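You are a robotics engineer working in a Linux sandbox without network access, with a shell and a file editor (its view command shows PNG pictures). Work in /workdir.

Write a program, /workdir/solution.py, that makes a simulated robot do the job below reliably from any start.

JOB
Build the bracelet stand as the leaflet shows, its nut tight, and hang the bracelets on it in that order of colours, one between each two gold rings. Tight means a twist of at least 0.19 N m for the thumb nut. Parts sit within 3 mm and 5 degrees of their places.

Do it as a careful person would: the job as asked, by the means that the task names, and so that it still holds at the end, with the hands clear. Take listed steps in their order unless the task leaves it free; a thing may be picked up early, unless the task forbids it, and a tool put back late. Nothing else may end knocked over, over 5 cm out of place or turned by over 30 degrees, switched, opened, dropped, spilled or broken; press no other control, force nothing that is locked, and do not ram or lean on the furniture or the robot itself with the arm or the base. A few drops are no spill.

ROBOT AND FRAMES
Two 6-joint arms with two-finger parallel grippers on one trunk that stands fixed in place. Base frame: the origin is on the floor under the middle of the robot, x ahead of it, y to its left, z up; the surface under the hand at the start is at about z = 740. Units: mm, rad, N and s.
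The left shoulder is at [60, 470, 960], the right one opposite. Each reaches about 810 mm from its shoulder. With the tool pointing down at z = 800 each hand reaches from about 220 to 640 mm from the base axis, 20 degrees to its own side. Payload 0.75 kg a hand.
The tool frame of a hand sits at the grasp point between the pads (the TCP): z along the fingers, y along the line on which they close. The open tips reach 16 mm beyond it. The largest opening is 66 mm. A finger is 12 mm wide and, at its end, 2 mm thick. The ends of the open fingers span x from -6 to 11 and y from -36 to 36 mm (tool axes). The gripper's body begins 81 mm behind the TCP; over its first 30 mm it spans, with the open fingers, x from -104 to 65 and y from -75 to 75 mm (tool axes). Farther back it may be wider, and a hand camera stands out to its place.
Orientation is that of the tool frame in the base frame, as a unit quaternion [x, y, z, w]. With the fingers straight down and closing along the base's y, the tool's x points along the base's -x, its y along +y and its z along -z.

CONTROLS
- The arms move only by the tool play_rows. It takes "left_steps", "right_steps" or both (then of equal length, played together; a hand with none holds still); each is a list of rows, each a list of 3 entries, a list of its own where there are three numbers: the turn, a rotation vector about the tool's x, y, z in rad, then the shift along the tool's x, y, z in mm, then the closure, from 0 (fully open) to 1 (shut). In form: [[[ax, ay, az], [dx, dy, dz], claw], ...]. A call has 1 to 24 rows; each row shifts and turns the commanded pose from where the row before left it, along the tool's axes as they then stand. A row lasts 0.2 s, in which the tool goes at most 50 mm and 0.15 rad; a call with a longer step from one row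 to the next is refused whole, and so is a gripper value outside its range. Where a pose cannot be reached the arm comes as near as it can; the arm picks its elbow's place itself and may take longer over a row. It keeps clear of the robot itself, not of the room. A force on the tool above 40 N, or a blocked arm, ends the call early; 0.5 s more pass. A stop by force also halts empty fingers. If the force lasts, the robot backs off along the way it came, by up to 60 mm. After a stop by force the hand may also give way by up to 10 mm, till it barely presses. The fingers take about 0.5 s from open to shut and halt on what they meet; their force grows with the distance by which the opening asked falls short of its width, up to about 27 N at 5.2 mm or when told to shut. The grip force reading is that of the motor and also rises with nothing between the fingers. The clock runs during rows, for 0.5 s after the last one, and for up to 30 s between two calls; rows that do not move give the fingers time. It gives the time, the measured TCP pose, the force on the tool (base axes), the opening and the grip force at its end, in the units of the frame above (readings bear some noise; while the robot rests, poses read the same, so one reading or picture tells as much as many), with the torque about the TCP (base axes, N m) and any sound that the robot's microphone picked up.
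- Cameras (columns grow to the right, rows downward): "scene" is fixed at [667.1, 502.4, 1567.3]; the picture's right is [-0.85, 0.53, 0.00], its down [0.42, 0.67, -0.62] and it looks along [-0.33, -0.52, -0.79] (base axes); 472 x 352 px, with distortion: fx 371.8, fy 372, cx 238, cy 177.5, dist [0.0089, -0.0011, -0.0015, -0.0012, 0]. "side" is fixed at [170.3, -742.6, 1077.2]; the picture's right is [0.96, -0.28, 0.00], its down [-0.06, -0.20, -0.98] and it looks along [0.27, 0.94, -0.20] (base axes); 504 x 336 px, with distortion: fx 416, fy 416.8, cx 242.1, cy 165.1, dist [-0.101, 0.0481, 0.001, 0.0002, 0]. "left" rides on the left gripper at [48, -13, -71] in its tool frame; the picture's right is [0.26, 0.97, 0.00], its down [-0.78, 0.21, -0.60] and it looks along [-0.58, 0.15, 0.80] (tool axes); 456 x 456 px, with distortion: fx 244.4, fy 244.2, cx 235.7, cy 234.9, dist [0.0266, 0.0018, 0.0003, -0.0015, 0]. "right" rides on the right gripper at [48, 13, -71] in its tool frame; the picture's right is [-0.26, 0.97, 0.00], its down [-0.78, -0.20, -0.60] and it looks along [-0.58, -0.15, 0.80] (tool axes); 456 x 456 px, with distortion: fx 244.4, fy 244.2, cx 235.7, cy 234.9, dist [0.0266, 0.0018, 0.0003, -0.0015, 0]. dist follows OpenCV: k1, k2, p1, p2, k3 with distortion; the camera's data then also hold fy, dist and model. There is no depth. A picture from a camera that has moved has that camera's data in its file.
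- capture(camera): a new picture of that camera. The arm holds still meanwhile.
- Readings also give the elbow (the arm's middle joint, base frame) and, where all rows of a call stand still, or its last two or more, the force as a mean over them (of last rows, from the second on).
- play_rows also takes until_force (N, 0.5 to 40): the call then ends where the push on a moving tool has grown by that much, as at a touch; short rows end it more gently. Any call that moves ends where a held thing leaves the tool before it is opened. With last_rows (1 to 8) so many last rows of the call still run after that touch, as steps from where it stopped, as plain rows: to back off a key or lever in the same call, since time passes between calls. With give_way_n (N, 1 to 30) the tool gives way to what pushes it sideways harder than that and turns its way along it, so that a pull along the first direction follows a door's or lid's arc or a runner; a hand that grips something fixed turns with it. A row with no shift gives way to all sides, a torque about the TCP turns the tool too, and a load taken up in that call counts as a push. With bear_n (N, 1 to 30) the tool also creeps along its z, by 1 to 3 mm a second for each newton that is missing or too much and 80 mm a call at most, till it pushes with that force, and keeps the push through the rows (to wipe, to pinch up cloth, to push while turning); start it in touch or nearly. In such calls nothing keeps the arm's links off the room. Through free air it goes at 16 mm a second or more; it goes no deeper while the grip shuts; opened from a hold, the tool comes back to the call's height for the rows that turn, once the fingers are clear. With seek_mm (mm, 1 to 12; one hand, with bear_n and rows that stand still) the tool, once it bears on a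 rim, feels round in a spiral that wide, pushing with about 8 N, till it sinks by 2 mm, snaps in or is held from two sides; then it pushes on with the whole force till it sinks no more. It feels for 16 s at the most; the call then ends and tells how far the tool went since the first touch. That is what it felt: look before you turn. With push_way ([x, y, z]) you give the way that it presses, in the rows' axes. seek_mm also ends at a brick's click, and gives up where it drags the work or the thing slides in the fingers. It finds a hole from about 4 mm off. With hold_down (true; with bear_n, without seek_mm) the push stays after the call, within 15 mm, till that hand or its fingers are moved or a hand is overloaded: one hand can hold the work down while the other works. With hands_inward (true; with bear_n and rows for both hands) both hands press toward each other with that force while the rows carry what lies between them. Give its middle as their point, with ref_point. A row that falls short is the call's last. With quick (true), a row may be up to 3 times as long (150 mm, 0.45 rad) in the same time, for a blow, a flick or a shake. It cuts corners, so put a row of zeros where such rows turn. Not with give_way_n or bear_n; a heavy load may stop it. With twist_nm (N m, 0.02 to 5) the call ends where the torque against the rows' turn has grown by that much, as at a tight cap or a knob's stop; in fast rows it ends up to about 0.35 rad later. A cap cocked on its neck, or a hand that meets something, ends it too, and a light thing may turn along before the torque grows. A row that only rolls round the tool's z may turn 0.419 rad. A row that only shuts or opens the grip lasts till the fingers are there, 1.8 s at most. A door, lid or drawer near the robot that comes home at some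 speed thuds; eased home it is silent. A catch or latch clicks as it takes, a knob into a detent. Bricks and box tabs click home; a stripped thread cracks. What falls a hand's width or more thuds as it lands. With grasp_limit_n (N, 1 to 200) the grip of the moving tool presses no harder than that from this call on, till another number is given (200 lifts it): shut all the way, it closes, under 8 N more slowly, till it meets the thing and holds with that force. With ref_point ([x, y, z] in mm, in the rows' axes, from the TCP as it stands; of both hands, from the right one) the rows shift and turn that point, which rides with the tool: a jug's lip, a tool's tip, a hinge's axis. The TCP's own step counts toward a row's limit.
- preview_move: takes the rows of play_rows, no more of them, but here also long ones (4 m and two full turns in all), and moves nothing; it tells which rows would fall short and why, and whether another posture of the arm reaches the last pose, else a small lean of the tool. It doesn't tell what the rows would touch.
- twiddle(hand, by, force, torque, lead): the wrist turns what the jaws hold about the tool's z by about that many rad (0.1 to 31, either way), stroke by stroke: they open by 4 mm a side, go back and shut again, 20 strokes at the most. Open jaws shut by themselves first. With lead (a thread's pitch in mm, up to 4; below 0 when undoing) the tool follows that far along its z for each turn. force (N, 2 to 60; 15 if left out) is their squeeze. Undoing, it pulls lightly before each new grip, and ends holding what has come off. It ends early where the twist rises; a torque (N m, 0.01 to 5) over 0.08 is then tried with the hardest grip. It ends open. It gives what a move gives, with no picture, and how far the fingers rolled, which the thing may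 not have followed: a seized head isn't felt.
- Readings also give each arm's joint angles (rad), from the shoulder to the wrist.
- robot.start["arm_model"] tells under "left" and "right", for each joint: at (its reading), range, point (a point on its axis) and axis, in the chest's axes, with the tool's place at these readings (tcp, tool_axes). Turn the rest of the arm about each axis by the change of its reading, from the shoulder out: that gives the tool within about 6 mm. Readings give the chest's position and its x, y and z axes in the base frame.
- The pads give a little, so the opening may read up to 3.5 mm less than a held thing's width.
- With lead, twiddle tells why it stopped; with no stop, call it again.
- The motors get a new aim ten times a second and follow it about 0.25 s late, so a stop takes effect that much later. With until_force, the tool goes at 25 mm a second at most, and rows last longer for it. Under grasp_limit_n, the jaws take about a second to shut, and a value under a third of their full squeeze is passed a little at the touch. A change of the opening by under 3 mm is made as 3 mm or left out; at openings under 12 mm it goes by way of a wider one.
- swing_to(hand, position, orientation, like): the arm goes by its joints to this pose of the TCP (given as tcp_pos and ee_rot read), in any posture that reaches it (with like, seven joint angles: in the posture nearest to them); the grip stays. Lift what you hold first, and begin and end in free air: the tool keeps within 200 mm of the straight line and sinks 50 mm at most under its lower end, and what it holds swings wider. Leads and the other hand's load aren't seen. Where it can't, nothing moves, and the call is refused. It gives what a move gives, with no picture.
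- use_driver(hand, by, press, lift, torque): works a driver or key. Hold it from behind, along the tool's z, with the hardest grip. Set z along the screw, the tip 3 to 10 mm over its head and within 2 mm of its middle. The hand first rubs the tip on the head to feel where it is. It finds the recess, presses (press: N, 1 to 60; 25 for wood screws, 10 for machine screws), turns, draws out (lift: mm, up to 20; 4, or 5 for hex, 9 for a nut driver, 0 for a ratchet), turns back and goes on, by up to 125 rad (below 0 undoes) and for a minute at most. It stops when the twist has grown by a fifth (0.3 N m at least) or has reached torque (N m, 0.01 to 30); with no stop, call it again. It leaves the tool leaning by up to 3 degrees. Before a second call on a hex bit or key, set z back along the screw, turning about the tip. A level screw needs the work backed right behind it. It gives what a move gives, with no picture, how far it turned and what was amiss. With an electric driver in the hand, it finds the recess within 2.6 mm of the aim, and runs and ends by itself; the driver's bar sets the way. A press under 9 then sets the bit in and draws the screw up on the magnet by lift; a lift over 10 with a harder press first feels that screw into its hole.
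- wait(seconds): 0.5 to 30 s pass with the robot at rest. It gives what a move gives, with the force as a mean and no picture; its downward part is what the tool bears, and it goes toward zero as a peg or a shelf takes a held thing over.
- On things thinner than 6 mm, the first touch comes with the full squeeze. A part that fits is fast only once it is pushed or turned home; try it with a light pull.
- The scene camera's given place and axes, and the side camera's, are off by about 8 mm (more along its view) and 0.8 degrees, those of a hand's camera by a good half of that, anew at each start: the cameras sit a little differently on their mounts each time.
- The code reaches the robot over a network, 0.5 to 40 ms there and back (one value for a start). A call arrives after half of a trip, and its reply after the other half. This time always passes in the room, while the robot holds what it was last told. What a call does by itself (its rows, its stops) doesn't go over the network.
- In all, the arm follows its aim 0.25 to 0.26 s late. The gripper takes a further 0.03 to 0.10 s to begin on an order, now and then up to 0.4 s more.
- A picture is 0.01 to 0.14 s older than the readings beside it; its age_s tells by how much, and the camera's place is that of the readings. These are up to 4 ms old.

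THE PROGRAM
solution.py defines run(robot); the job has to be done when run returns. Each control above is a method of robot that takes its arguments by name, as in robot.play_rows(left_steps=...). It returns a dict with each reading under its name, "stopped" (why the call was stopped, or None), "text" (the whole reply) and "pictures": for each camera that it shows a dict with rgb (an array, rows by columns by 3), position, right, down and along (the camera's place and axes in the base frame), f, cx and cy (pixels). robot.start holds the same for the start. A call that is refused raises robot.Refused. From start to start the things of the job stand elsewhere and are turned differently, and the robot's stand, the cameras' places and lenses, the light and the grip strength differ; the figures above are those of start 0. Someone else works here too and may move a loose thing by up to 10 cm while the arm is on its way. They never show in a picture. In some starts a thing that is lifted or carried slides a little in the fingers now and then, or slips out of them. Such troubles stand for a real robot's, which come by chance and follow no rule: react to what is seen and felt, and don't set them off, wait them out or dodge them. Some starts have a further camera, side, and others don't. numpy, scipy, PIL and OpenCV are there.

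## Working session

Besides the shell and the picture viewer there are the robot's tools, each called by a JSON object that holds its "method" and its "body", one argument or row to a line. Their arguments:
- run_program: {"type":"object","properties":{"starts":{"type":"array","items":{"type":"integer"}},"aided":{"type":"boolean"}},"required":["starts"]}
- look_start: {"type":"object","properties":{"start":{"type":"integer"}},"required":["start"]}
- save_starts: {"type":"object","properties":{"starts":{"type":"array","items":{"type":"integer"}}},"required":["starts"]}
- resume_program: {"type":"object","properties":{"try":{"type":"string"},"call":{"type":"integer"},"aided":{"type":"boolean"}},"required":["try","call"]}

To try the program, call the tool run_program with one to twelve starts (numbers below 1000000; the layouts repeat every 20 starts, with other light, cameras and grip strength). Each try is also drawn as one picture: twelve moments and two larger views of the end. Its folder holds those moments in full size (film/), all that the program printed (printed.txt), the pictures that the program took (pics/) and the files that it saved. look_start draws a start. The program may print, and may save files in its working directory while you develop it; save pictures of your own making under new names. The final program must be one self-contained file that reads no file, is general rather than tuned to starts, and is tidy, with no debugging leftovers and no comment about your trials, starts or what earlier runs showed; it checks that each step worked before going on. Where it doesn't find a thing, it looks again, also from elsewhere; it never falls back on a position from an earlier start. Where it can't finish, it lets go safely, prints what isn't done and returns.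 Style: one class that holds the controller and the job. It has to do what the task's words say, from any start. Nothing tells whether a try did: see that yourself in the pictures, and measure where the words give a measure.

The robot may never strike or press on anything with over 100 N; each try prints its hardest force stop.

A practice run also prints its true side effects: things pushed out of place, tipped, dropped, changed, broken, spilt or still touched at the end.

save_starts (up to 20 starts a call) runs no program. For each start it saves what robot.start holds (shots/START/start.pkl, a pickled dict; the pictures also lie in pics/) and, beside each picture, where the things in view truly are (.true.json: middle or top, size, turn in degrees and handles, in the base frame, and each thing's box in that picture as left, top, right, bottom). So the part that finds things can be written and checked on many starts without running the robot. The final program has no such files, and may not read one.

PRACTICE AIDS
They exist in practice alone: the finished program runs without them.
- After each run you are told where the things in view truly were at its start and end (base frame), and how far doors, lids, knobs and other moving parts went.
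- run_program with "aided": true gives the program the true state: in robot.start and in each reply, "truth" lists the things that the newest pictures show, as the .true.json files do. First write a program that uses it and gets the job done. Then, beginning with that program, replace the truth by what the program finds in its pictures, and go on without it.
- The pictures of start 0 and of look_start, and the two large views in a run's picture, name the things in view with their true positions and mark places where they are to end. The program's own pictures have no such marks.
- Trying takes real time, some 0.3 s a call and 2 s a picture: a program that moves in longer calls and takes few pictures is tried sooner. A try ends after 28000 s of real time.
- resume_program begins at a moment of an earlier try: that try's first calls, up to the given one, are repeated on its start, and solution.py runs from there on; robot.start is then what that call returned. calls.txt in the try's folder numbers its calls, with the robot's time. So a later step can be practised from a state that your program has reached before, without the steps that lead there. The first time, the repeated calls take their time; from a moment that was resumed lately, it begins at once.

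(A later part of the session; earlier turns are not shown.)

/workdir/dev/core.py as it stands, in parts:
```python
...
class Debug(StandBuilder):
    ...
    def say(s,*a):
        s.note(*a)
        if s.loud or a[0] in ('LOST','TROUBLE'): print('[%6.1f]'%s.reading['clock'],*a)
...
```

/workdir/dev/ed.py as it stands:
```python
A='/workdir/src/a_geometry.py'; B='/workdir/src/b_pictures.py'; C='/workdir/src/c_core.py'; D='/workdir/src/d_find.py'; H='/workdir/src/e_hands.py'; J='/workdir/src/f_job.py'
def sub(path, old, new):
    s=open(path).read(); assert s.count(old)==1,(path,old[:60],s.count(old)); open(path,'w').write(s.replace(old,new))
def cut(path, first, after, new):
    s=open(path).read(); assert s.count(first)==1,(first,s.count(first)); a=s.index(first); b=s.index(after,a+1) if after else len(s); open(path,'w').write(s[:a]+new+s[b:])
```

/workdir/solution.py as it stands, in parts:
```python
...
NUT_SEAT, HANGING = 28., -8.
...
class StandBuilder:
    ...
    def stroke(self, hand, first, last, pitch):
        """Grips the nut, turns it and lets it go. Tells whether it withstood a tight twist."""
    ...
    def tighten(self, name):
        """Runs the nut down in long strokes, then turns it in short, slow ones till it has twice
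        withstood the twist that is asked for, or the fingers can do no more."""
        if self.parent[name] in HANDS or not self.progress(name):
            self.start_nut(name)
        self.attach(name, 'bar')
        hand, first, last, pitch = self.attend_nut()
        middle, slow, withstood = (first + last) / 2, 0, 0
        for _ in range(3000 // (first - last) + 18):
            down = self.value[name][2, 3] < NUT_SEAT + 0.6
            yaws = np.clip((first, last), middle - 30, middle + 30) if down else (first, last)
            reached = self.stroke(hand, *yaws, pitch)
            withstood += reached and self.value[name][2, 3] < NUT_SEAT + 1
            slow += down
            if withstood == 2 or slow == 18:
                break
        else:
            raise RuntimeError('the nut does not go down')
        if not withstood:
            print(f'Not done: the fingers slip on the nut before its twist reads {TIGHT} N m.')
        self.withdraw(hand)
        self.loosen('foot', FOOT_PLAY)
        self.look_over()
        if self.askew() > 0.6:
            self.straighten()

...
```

```bash
cd /workdir && python - <<'E'
exec(open('dev/ed.py').read())
sub(J,'''        middle, slow, withstood = (first + last) / 2, 0, 0
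        for _ in range(3000 // (first - last) + 18):
''','''        middle, spare, withstood = (first + last) / 2, 28, 0
        for _ in range(3000 // (first - last) + 42):
''')
sub(J,'''            reached = self.stroke(hand, *yaws, pitch)
            withstood += reached and self.value[name][2, 3] < NUT_SEAT + 1
            slow += down
            self.say('stroke', reached, slow,''','''            spare -= down
            if self.stroke(hand, *yaws, pitch) and self.value[name][2, 3] < NUT_SEAT + 1:
                spare, withstood = 14, withstood + 1
            self.say('stroke', withstood, spare,''')
sub(J,"if withstood == 2 or slow == 18:","if withstood == 2 or not spare:")
E
python dev/final.py && awk 'length>100' solution.py; diff v/final_079.py solution.py; cp solution.py v/final_083.py; mkdir -p v/src_083; cp src/* v/src_083/; rm -rf runs/082_*/pics runs/080_start405/pics; rm -f runs/0[3-6]*/o*.jpg; du -sh runs
```

```text
unused {'_', '__init__', 'run'}
undefined {'refusal', 'StandBuilder'}
no such attribute set()
2312 lines
345c345
<                  box_edges(15.6, 15.6, 7.8) + rectangle(9.6, 9.6, 7.8) + rectangle(9.6, 9.6, -7.8))
---
>                  box_edges(15.8, 15.8, 7.8) + rectangle(9.6, 9.6, 7.8) + rectangle(9.6, 9.6, -7.8))
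1909a1910,1917
>     def line_up(self, hand, name, tool, at):
>         """Moves a held part to a pose on its course, and again if it is seen off to the side."""
>         for _ in range(4):
>             self.move(hand, tool(at), step=5)
>             self.watch(name)
>             if norm(self.offset(name, at)[:2]) < 2.5:
>                 return
> 
1976,1977c1984
<                 self.move(hand, tool(at), step=5)
<                 self.watch(name)
---
>                 self.line_up(hand, name, tool, at)
2109,2110c2116,2117
<         middle, slow, withstood = (first + last) / 2, 0, 0
<         for _ in range(3000 // (first - last) + 18):
---
>         middle, spare, withstood = (first + last) / 2, 28, 0
>         for _ in range(3000 // (first - last) + 42):
2113,2116c2120,2123
<             reached = self.stroke(hand, *yaws, pitch)
<             withstood += reached and self.value[name][2, 3] < NUT_SEAT + 1
<             slow += down
<             if withstood == 2 or slow == 18:
---
>             spare -= down
>             if self.stroke(hand, *yaws, pitch) and self.value[name][2, 3] < NUT_SEAT + 1:
>                 spare, withstood = 14, withstood + 1
>             if withstood == 2 or not spare:
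2225a2233,2239
>     def back_out(self, hand, name):
>         """Lifts a held part that is stuck short of its mate's mouth to the start of its course."""
>         *aside, height = self.offset(name, COURSES[name][0])
>         if name in MOUTHS and norm(aside) < 15 and height < -3 and not self.progress(name):
>             self.move(hand, raised(self.where(hand), -height), step=4)
>             self.look(hand, name, slack=3)
> 
2236a2251
>                 self.back_out(hand, name)
1.4G	runs
```

{"method": "run_program", "body": {
  "starts": [412,413,414,415,416,417,418,419,421,425,427,429]
}}

```text
start 412: the program ran to its end; ended at 1416 s after 773 calls; force stops 0; side effects: none; picture: runs/083_start412/film.png
truly, at the start (base frame, mm): square post middle [538.0, -175.0, 846.0], turned -90.0 degrees; square sleeve middle [304.0, 223.0, 760.0], turned -95.0 degrees; velvet bar middle [330.0, 35.0, 780.0], turned -90.0 degrees; bead bracelet middle [427.0, 230.0, 792.0], turned -171.0 degrees; bead bracelet middle [427.0, -210.0, 792.0], turned -171.0 degrees; bead bracelet middle [427.0, -110.0, 792.0], turned -171.0 degrees; bead bracelet middle [427.0, 280.0, 792.0], turned -171.0 degrees; bead bracelet middle [427.0, 180.0, 792.0], turned -171.0 degrees; bead bracelet middle [427.0, -160.0, 792.0], turned -171.0 degrees; thumb nut middle [520.0, 263.0, 760.0], turned 146.0 degrees; bracelet board middle [435.0, 35.0, 761.0], turned -90.0 degrees; marble foot middle [495.0, 35.0, 765.0], turned -90.0 degrees; bracelet stand leaflet middle [731.0, 85.0, 873.0], turned -98.0 degrees
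truly, at the end (base frame, mm): square post middle [494.0, 36.0, 850.0], turned -92.0 degrees; square sleeve middle [494.0, 35.0, 786.0], turned -92.0 degrees; velvet bar middle [494.0, 36.0, 913.0], turned -93.0 degrees; bead bracelet middle [499.0, 139.0, 905.0], turned -2.0 degrees; bead bracelet middle [497.0, 107.0, 905.0], turned 178.0 degrees; bead bracelet middle [496.0, 76.0, 905.0], turned 177.0 degrees; bead bracelet middle [493.0, -2.0, 905.0], turned 177.0 degrees; bead bracelet middle [491.0, -35.0, 905.0], turned 177.0 degrees; bead bracelet middle [490.0, -69.0, 905.0], turned -2.0 degrees; thumb nut middle [494.0, 36.0, 941.0], turned 175.0 degrees; oil vial middle [445.0, -645.0, 774.0], turned -90.0 degrees
Mishap: the bar has slipped out of the fingers.

start 413: the program ran to its end; ended at 1199 s after 684 calls; force stops 0; side effects: none; picture: runs/083_start413/film.png
truly, at the start (base frame, mm): square post middle [538.0, -175.0, 846.0], turned -90.0 degrees; square sleeve middle [514.0, 320.0, 760.0], turned -81.0 degrees; velvet bar middle [330.0, 35.0, 780.0], turned -90.0 degrees; bead bracelet middle [427.0, 230.0, 792.0], turned -172.0 degrees; bead bracelet middle [427.0, -210.0, 792.0], turned -172.0 degrees; bead bracelet middle [427.0, -110.0, 792.0], turned -172.0 degrees; bead bracelet middle [427.0, 280.0, 792.0], turned -172.0 degrees; bead bracelet middle [427.0, 180.0, 792.0], turned -172.0 degrees; bead bracelet middle [427.0, -160.0, 792.0], turned -172.0 degrees; thumb nut middle [535.0, 260.0, 760.0], turned 90.0 degrees; bracelet board middle [435.0, 35.0, 761.0], turned -90.0 degrees; marble foot middle [495.0, 35.0, 765.0], turned -90.0 degrees; bracelet stand leaflet middle [706.0, 86.0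, 873.0], turned -92.0 degrees
truly, at the end (base frame, mm): square post middle [495.0, 35.0, 850.0], turned -90.0 degrees; square sleeve middle [495.0, 35.0, 786.0], turned -1.0 degrees; velvet bar middle [495.0, 36.0, 913.0], turned -90.0 degrees; bead bracelet middle [497.0, 139.0, 905.0], turned -1.0 degrees; bead bracelet middle [496.0, 106.0, 905.0], turned -180.0 degrees; bead bracelet middle [496.0, 74.0, 905.0], turned -179.0 degrees; bead bracelet middle [496.0, -3.0, 905.0], turned -180.0 degrees; bead bracelet middle [496.0, -35.0, 905.0], turned -180.0 degrees; bead bracelet middle [495.0, -68.0, 905.0], turned 0.0 degrees; thumb nut middle [495.0, 35.0, 941.0], turned 143.0 degrees; oil vial middle [445.0, -645.0, 774.0], turned -90.0 degrees

start 414: the program ran to its end; ended at 1340 s after 786 calls; force stops 0; side effects: none; picture: runs/083_start414/film.png
truly, at the start (base frame, mm): square post middle [538.0, -175.0, 846.0], turned -90.0 degrees; square sleeve middle [583.0, 50.0, 757.0], turned -139.0 degrees; velvet bar middle [330.0, 35.0, 780.0], turned -90.0 degrees; bead bracelet middle [427.0, 230.0, 792.0], turned -177.0 degrees; bead bracelet middle [427.0, -210.0, 792.0], turned -177.0 degrees; bead bracelet middle [427.0, -110.0, 792.0], turned -177.0 degrees; bead bracelet middle [427.0, 280.0, 792.0], turned -177.0 degrees; bead bracelet middle [427.0, 180.0, 792.0], turned -177.0 degrees; bead bracelet middle [427.0, -160.0, 792.0], turned -177.0 degrees; thumb nut middle [535.0, 260.0, 760.0], turned 90.0 degrees; bracelet board middle [435.0, 35.0, 761.0], turned -90.0 degrees; marble foot middle [495.0, 35.0, 765.0], turned -90.0 degrees
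truly, at the end (base frame, mm): square post middle [495.0, 35.0, 850.0], turned -92.0 degrees; square sleeve middle [495.0, 35.0, 786.0], turned -91.0 degrees; velvet bar middle [495.0, 35.0, 913.0], turned -89.0 degrees; bead bracelet middle [493.0, 139.0, 905.0], turned 1.0 degrees; bead bracelet middle [494.0, 107.0, 905.0], turned -179.0 degrees; bead bracelet middle [495.0, 75.0, 905.0], turned -180.0 degrees; bead bracelet middle [496.0, -2.0, 905.0], turned -179.0 degrees; bead bracelet middle [496.0, -35.0, 905.0], turned -179.0 degrees; bead bracelet middle [497.0, -68.0, 905.0], turned 2.0 degrees; thumb nut middle [495.0, 35.0, 941.0], turned 123.0 degrees; oil vial middle [445.0, -645.0, 774.0], turned -90.0 degrees; bracelet board middle [435.0, 35.0, 761.0], turned -90.0 degrees

start 415: the program ran to its end; ended at 1267 s after 735 calls; force stops 0; side effects: none; picture: runs/083_start415/film.png
truly, at the start (base frame, mm): square post middle [538.0, -175.0, 846.0], turned -90.0 degrees; square sleeve middle [573.0, 333.0, 755.0], turned -19.0 degrees; velvet bar middle [330.0, 35.0, 780.0], turned -90.0 degrees; bead bracelet middle [427.0, 230.0, 792.0], turned -173.0 degrees; bead bracelet middle [427.0, -210.0, 792.0], turned -173.0 degrees; bead bracelet middle [427.0, -110.0, 792.0], turned -173.0 degrees; bead bracelet middle [427.0, 280.0, 792.0], turned -173.0 degrees; bead bracelet middle [427.0, 180.0, 792.0], turned -173.0 degrees; bead bracelet middle [427.0, -160.0, 792.0], turned -173.0 degrees; thumb nut middle [535.0, 260.0, 760.0], turned 90.0 degrees; bracelet board middle [435.0, 35.0, 761.0], turned -90.0 degrees; marble foot middle [495.0, 35.0, 765.0], turned -90.0 degrees; bracelet stand leaflet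 middle [732.0, 100.0, 873.0], turned -88.0 degrees
truly, at the end (base frame, mm): square post middle [495.0, 35.0, 850.0], turned -92.0 degrees; square sleeve middle [495.0, 35.0, 786.0], turned -92.0 degrees; velvet bar middle [494.0, 35.0, 913.0], turned -91.0 degrees; bead bracelet middle [497.0, 139.0, 905.0], turned -2.0 degrees; bead bracelet middle [496.0, 107.0, 905.0], turned 180.0 degrees; bead bracelet middle [495.0, 74.0, 905.0], turned 180.0 degrees; bead bracelet middle [495.0, -4.0, 905.0], turned 179.0 degrees; bead bracelet middle [494.0, -36.0, 905.0], turned 179.0 degrees; bead bracelet middle [493.0, -69.0, 905.0], turned 0.0 degrees; thumb nut middle [495.0, 35.0, 941.0], turned 135.0 degrees
Mishap: the nut is not where it should be.

start 416: the program ran to its end; ended at 1566 s after 878 calls; force stops 0; side effects: none; picture: runs/083_start416/film.png
truly, at the start (base frame, mm): square post middle [638.0, -175.0, 846.0], turned -90.0 degrees; square sleeve middle [371.0, 32.0, 748.0], turned 61.0 degrees; velvet bar middle [430.0, 35.0, 780.0], turned -90.0 degrees; bead bracelet middle [527.0, 230.0, 792.0], turned -178.0 degrees; bead bracelet middle [527.0, -210.0, 792.0], turned -178.0 degrees; bead bracelet middle [527.0, -110.0, 792.0], turned -178.0 degrees; bead bracelet middle [527.0, 280.0, 792.0], turned -178.0 degrees; bead bracelet middle [527.0, 180.0, 792.0], turned -178.0 degrees; bead bracelet middle [527.0, -160.0, 792.0], turned -178.0 degrees; thumb nut middle [635.0, 260.0, 760.0], turned 90.0 degrees; bracelet board middle [535.0, 35.0, 761.0], turned -90.0 degrees; marble foot middle [595.0, 35.0, 765.0], turned -90.0 degrees
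truly, at the end (base frame, mm): square post middle [595.0, 35.0, 850.0], turned -91.0 degrees; square sleeve middle [595.0, 35.0, 786.0], turned 89.0 degrees; velvet bar middle [595.0, 35.0, 913.0], turned -91.0 degrees; bead bracelet middle [598.0, 137.0, 905.0], turned -1.0 degrees; bead bracelet middle [597.0, 105.0, 905.0], turned 179.0 degrees; bead bracelet middle [596.0, 73.0, 905.0], turned 179.0 degrees; bead bracelet middle [595.0, -4.0, 905.0], turned 179.0 degrees; bead bracelet middle [595.0, -37.0, 905.0], turned 179.0 degrees; bead bracelet middle [593.0, -69.0, 905.0], turned -3.0 degrees; thumb nut middle [595.0, 35.0, 941.0], turned 128.0 degrees

start 417: the program ran to its end; ended at 1357 s after 750 calls; force stops 0; side effects: none; picture: runs/083_start417/film.png
truly, at the start (base frame, mm): square post middle [538.0, -175.0, 846.0], turned -90.0 degrees; square sleeve middle [477.0, 345.0, 748.0], turned 176.0 degrees; velvet bar middle [330.0, 35.0, 780.0], turned -90.0 degrees; bead bracelet middle [427.0, 230.0, 792.0], turned -177.0 degrees; bead bracelet middle [427.0, -210.0, 792.0], turned -177.0 degrees; bead bracelet middle [427.0, -110.0, 792.0], turned -177.0 degrees; bead bracelet middle [427.0, 280.0, 792.0], turned -177.0 degrees; bead bracelet middle [427.0, 180.0, 792.0], turned -177.0 degrees; bead bracelet middle [427.0, -160.0, 792.0], turned -177.0 degrees; thumb nut middle [554.0, 276.0, 760.0], turned 72.0 degrees; bracelet board middle [435.0, 35.0, 761.0], turned -90.0 degrees; marble foot middle [495.0, 35.0, 765.0], turned -90.0 degrees
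truly, at the end (base frame, mm): square post middle [495.0, 35.0, 850.0], turned -92.0 degrees; square sleeve middle [495.0, 35.0, 786.0], turned -92.0 degrees; velvet bar middle [495.0, 35.0, 913.0], turned -89.0 degrees; bead bracelet middle [495.0, 139.0, 905.0], turned 2.0 degrees; bead bracelet middle [494.0, 107.0, 905.0], turned -179.0 degrees; bead bracelet middle [495.0, 75.0, 905.0], turned -180.0 degrees; bead bracelet middle [496.0, -3.0, 905.0], turned 180.0 degrees; bead bracelet middle [497.0, -35.0, 905.0], turned -180.0 degrees; bead bracelet middle [497.0, -69.0, 905.0], turned 1.0 degrees; thumb nut middle [495.0, 35.0, 941.0], turned 84.0 degrees; oil vial middle [445.0, -645.0, 774.0], turned -90.0 degrees

start 418: the program ran to its end; ended at 1123 s after 644 calls; force stops 0; side effects: none; picture: runs/083_start418/film.png
truly, at the start (base frame, mm): square post middle [538.0, -125.0, 846.0], turned -90.0 degrees; square sleeve middle [533.0, 256.0, 760.0], turned -105.0 degrees; velvet bar middle [330.0, 85.0, 780.0], turned -90.0 degrees; bead bracelet middle [427.0, 280.0, 792.0], turned -174.0 degrees; bead bracelet middle [427.0, -160.0, 792.0], turned -174.0 degrees; bead bracelet middle [427.0, -60.0, 792.0], turned -174.0 degrees; bead bracelet middle [427.0, 330.0, 792.0], turned -174.0 degrees; bead bracelet middle [427.0, 230.0, 792.0], turned -174.0 degrees; bead bracelet middle [427.0, -110.0, 792.0], turned -174.0 degrees; thumb nut middle [535.0, 310.0, 760.0], turned 90.0 degrees; bracelet board middle [435.0, 85.0, 761.0], turned -90.0 degrees; marble foot middle [495.0, 85.0, 765.0], turned -90.0 degrees; bracelet stand leaflet middle [723.0, 103.0, 873.0], turned -98.0 degrees
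truly, at the end (base frame, mm): square post middle [495.0, 85.0, 850.0], turned -90.0 degrees; square sleeve middle [495.0, 85.0, 786.0], turned -91.0 degrees; velvet bar middle [495.0, 85.0, 913.0], turned -90.0 degrees; bead bracelet middle [497.0, 189.0, 905.0], turned 0.0 degrees; bead bracelet middle [496.0, 156.0, 905.0], turned 179.0 degrees; bead bracelet middle [496.0, 124.0, 905.0], turned -1.0 degrees; bead bracelet middle [495.0, 47.0, 905.0], turned 0.0 degrees; bead bracelet middle [495.0, 15.0, 905.0], turned -2.0 degrees; bead bracelet middle [495.0, -18.0, 905.0], turned 0.0 degrees; thumb nut middle [495.0, 85.0, 941.0], turned 101.0 degrees; oil vial middle [445.0, -595.0, 774.0], turned -90.0 degrees; bracelet board middle [435.0, 85.0, 761.0], turned -90.0 degrees; marble foot middle [495.0, 85.0, 765.0], turned -90.0 degrees; polish bottle middle [545.0, -560.0, 781.0], turned -90.0 degrees

start 419: the program ran to its end; ended at 1433 s after 800 calls; force stops 0; side effects: none; picture: runs/083_start419/film.png
truly, at the start (base frame, mm): square post middle [538.0, -175.0, 846.0], turned -90.0 degrees; square sleeve middle [509.0, 350.0, 748.0], turned 143.0 degrees; velvet bar middle [330.0, 35.0, 780.0], turned -90.0 degrees; bead bracelet middle [427.0, 230.0, 792.0], turned -177.0 degrees; bead bracelet middle [427.0, -210.0, 792.0], turned -177.0 degrees; bead bracelet middle [427.0, -110.0, 792.0], turned -177.0 degrees; bead bracelet middle [427.0, 280.0, 792.0], turned -177.0 degrees; bead bracelet middle [427.0, 180.0, 792.0], turned -177.0 degrees; bead bracelet middle [427.0, -160.0, 792.0], turned -177.0 degrees; thumb nut middle [518.0, 278.0, 760.0], turned -109.0 degrees; bracelet board middle [435.0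, 35.0, 761.0], turned -90.0 degrees; marble foot middle [495.0, 35.0, 765.0], turned -90.0 degrees; bracelet stand leaflet middle [728.0, -47.0, 873.0], turned -84.0 degrees
truly, at the end (base frame, mm): square post middle [494.0, 35.0, 850.0], turned -90.0 degrees; square sleeve middle [494.0, 35.0, 786.0], turned 178.0 degrees; velvet bar middle [494.0, 35.0, 913.0], turned -91.0 degrees; bead bracelet middle [498.0, 138.0, 905.0], turned -1.0 degrees; bead bracelet middle [495.0, 107.0, 905.0], turned 179.0 degrees; bead bracelet middle [495.0, 74.0, 905.0], turned 179.0 degrees; bead bracelet middle [493.0, -4.0, 905.0], turned 179.0 degrees; bead bracelet middle [494.0, -36.0, 905.0], turned 179.0 degrees; bead bracelet middle [493.0, -68.0, 905.0], turned -1.0 degrees; thumb nut middle [494.0, 35.0, 941.0], turned -79.0 degrees; oil vial middle [445.0, -645.0, 774.0], turned -90.0 degrees

start 421: the program ran to its end; ended at 1344 s after 765 calls; force stops 0; side effects: none; picture: runs/083_start421/film.png
truly, at the start (base frame, mm): square post middle [638.0, -175.0, 846.0], turned -90.0 degrees; square sleeve middle [370.0, 42.0, 748.0], turned 132.0 degrees; velvet bar middle [430.0, 35.0, 780.0], turned -90.0 degrees; bead bracelet middle [527.0, 230.0, 792.0], turned -178.0 degrees; bead bracelet middle [527.0, -210.0, 792.0], turned -178.0 degrees; bead bracelet middle [527.0, -110.0, 792.0], turned -178.0 degrees; bead bracelet middle [527.0, 280.0, 792.0], turned -178.0 degrees; bead bracelet middle [527.0, 180.0, 792.0], turned -178.0 degrees; bead bracelet middle [527.0, -160.0, 792.0], turned -178.0 degrees; thumb nut middle [631.0, 245.0, 760.0], turned -30.0 degrees; bracelet board middle [535.0, 35.0, 761.0], turned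 -90.0 degrees; marble foot middle [595.0, 35.0, 765.0], turned -90.0 degrees
truly, at the end (base frame, mm): square post middle [594.0, 35.0, 850.0], turned -92.0 degrees; square sleeve middle [594.0, 35.0, 786.0], turned 178.0 degrees; velvet bar middle [594.0, 35.0, 913.0], turned -92.0 degrees; bead bracelet middle [598.0, 138.0, 905.0], turned -3.0 degrees; bead bracelet middle [597.0, 107.0, 905.0], turned 178.0 degrees; bead bracelet middle [596.0, 74.0, 905.0], turned 178.0 degrees; bead bracelet middle [593.0, -2.0, 905.0], turned 178.0 degrees; bead bracelet middle [593.0, -36.0, 905.0], turned 178.0 degrees; bead bracelet middle [591.0, -68.0, 905.0], turned -2.0 degrees; thumb nut middle [594.0, 35.0, 941.0], turned 33.0 degrees

start 425: the program ran to its end; ended at 1485 s after 818 calls; force stops 0; side effects: none; picture: runs/083_start425/film.png
truly, at the start (base frame, mm): square post middle [638.0, -175.0, 846.0], turned -90.0 degrees; square sleeve middle [564.0, 356.0, 748.0], turned 64.0 degrees; velvet bar middle [430.0, 35.0, 780.0], turned -90.0 degrees; bead bracelet middle [527.0, 230.0, 792.0], turned -178.0 degrees; bead bracelet middle [527.0, -210.0, 792.0], turned -178.0 degrees; bead bracelet middle [527.0, -110.0, 792.0], turned -178.0 degrees; bead bracelet middle [527.0, 280.0, 792.0], turned -178.0 degrees; bead bracelet middle [527.0, 180.0, 792.0], turned -178.0 degrees; bead bracelet middle [527.0, -160.0, 792.0], turned -178.0 degrees; thumb nut middle [635.0, 260.0, 760.0], turned 90.0 degrees; bracelet board middle [535.0, 35.0, 761.0], turned -90.0 degrees; marble foot middle [595.0, 35.0, 765.0], turned -90.0 degrees
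truly, at the end (base frame, mm): square post middle [595.0, 35.0, 850.0], turned -91.0 degrees; square sleeve middle [595.0, 35.0, 786.0], turned 89.0 degrees; velvet bar middle [595.0, 35.0, 913.0], turned -91.0 degrees; bead bracelet middle [598.0, 139.0, 905.0], turned -2.0 degrees; bead bracelet middle [597.0, 105.0, 905.0], turned 178.0 degrees; bead bracelet middle [596.0, 74.0, 905.0], turned 179.0 degrees; bead bracelet middle [594.0, -3.0, 905.0], turned 178.0 degrees; bead bracelet middle [594.0, -36.0, 905.0], turned 179.0 degrees; bead bracelet middle [593.0, -69.0, 905.0], turned -2.0 degrees; thumb nut middle [595.0, 35.0, 941.0], turned 147.0 degrees

start 427: the program ran to its end; ended at 1242 s after 691 calls; force stops 0; side effects: none; picture: runs/083_start427/film.png
truly, at the start (base frame, mm): square post middle [588.0, -125.0, 846.0], turned -90.0 degrees; square sleeve middle [634.0, 311.0, 756.0], turned -90.0 degrees; velvet bar middle [380.0, 85.0, 780.0], turned -90.0 degrees; bead bracelet middle [477.0, 280.0, 792.0], turned -173.0 degrees; bead bracelet middle [477.0, -160.0, 792.0], turned -173.0 degrees; bead bracelet middle [477.0, -60.0, 792.0], turned -173.0 degrees; bead bracelet middle [477.0, 330.0, 792.0], turned -173.0 degrees; bead bracelet middle [477.0, 230.0, 792.0], turned -173.0 degrees; bead bracelet middle [477.0, -110.0, 792.0], turned -173.0 degrees; thumb nut middle [578.0, 330.0, 760.0], turned 36.0 degrees; bracelet board middle [485.0, 85.0, 761.0], turned -90.0 degrees; marble foot middle [545.0, 85.0, 765.0], turned -90.0 degrees
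truly, at the end (base frame, mm): square post middle [544.0, 86.0, 850.0], turned -90.0 degrees; square sleeve middle [544.0, 85.0, 786.0], turned 178.0 degrees; velvet bar middle [544.0, 86.0, 913.0], turned -91.0 degrees; bead bracelet middle [546.0, 189.0, 905.0], turned -1.0 degrees; bead bracelet middle [546.0, 157.0, 905.0], turned 180.0 degrees; bead bracelet middle [546.0, 125.0, 905.0], turned -1.0 degrees; bead bracelet middle [545.0, 48.0, 905.0], turned 179.0 degrees; bead bracelet middle [545.0, 15.0, 905.0], turned 179.0 degrees; bead bracelet middle [544.0, -17.0, 905.0], turned -1.0 degrees; thumb nut middle [544.0, 86.0, 941.0], turned 63.0 degrees; oil vial middle [495.0, -595.0, 774.0], turned -90.0 degrees; bracelet board middle [485.0, 85.0, 761.0], turned -90.0 degrees

start 429: the program ran to its end; ended at 1325 s after 784 calls; force stops 0; side effects: none; picture: runs/083_start429/film.png
truly, at the start (base frame, mm): square post middle [588.0, -175.0, 846.0], turned -90.0 degrees; square sleeve middle [463.0, 138.0, 760.0], turned 78.0 degrees; velvet bar middle [380.0, 35.0, 780.0], turned -90.0 degrees; bead bracelet middle [477.0, 230.0, 792.0], turned -175.0 degrees; bead bracelet middle [477.0, -210.0, 792.0], turned -175.0 degrees; bead bracelet middle [477.0, -110.0, 792.0], turned -175.0 degrees; bead bracelet middle [477.0, 280.0, 792.0], turned -175.0 degrees; bead bracelet middle [477.0, 180.0, 792.0], turned -175.0 degrees; bead bracelet middle [477.0, -160.0, 792.0], turned -175.0 degrees; thumb nut middle [572.0, 267.0, 760.0], turned -85.0 degrees; bracelet board middle [485.0, 35.0, 761.0], turned -90.0 degrees; marble foot middle [545.0, 35.0, 765.0], turned -90.0 degrees
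truly, at the end (base frame, mm): square post middle [545.0, 35.0, 850.0], turned -90.0 degrees; square sleeve middle [545.0, 35.0, 786.0], turned 179.0 degrees; velvet bar middle [545.0, 35.0, 913.0], turned -90.0 degrees; bead bracelet middle [546.0, 138.0, 905.0], turned -1.0 degrees; bead bracelet middle [544.0, 105.0, 905.0], turned -180.0 degrees; bead bracelet middle [546.0, 73.0, 905.0], turned 179.0 degrees; bead bracelet middle [546.0, -4.0, 905.0], turned 180.0 degrees; bead bracelet middle [545.0, -36.0, 905.0], turned -180.0 degrees; bead bracelet middle [546.0, -69.0, 904.0], turned -1.0 degrees; thumb nut middle [545.0, 35.0, 941.0], turned -10.0 degrees
```

View /workdir/runs/083_start412/film.png

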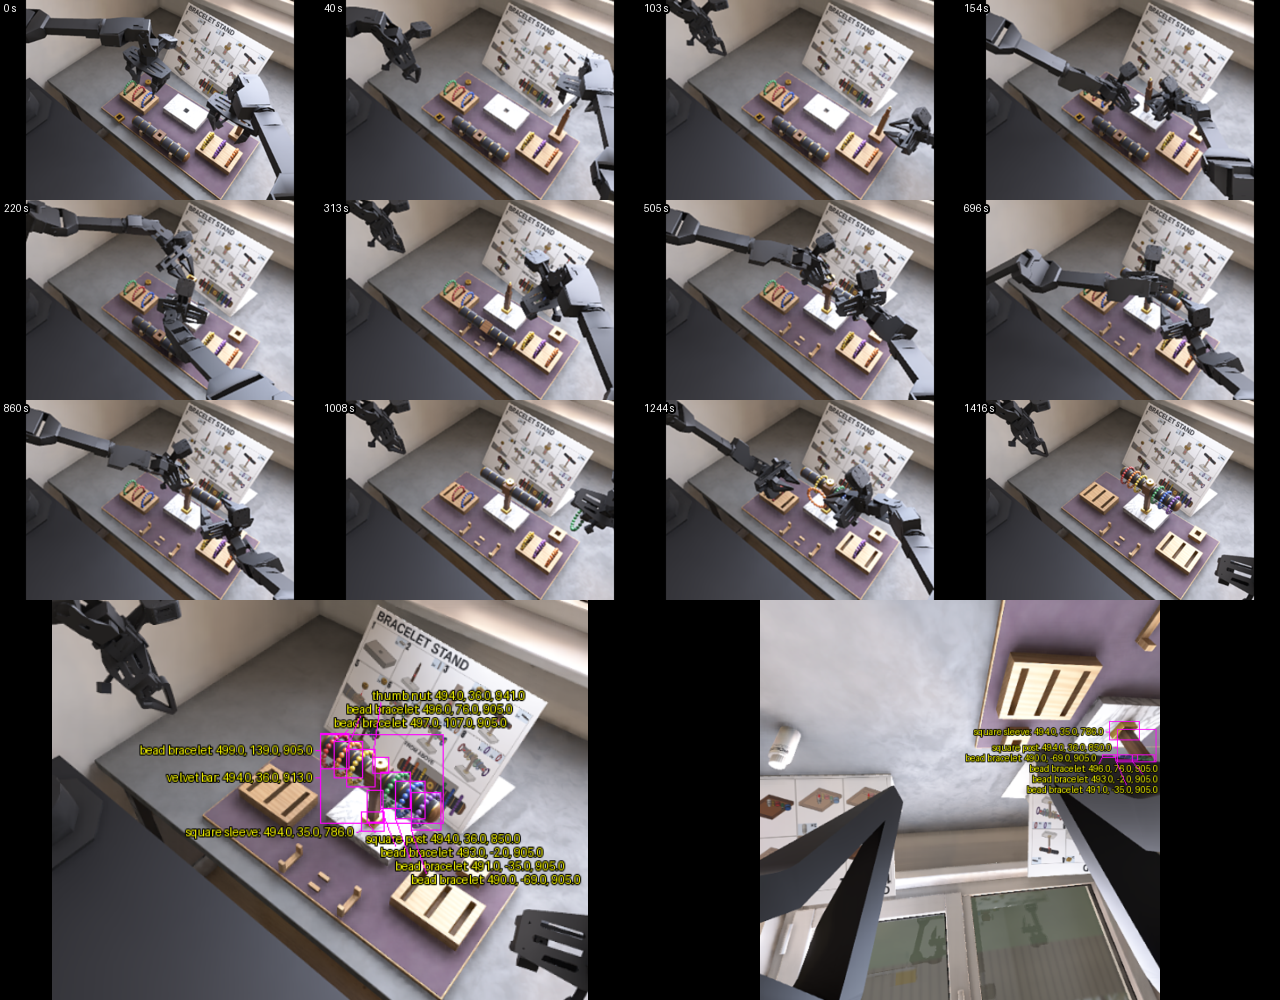

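```bash
cd /workdir && cat runs/083_*/printed.txt; rm -rf runs/083_*/pics; cmp solution.py v/final_083.py; du -sh runs
```

```text
Mishap: the bar has slipped out of the fingers.
Mishap: the nut is not where it should be.
1.4G	runs
```

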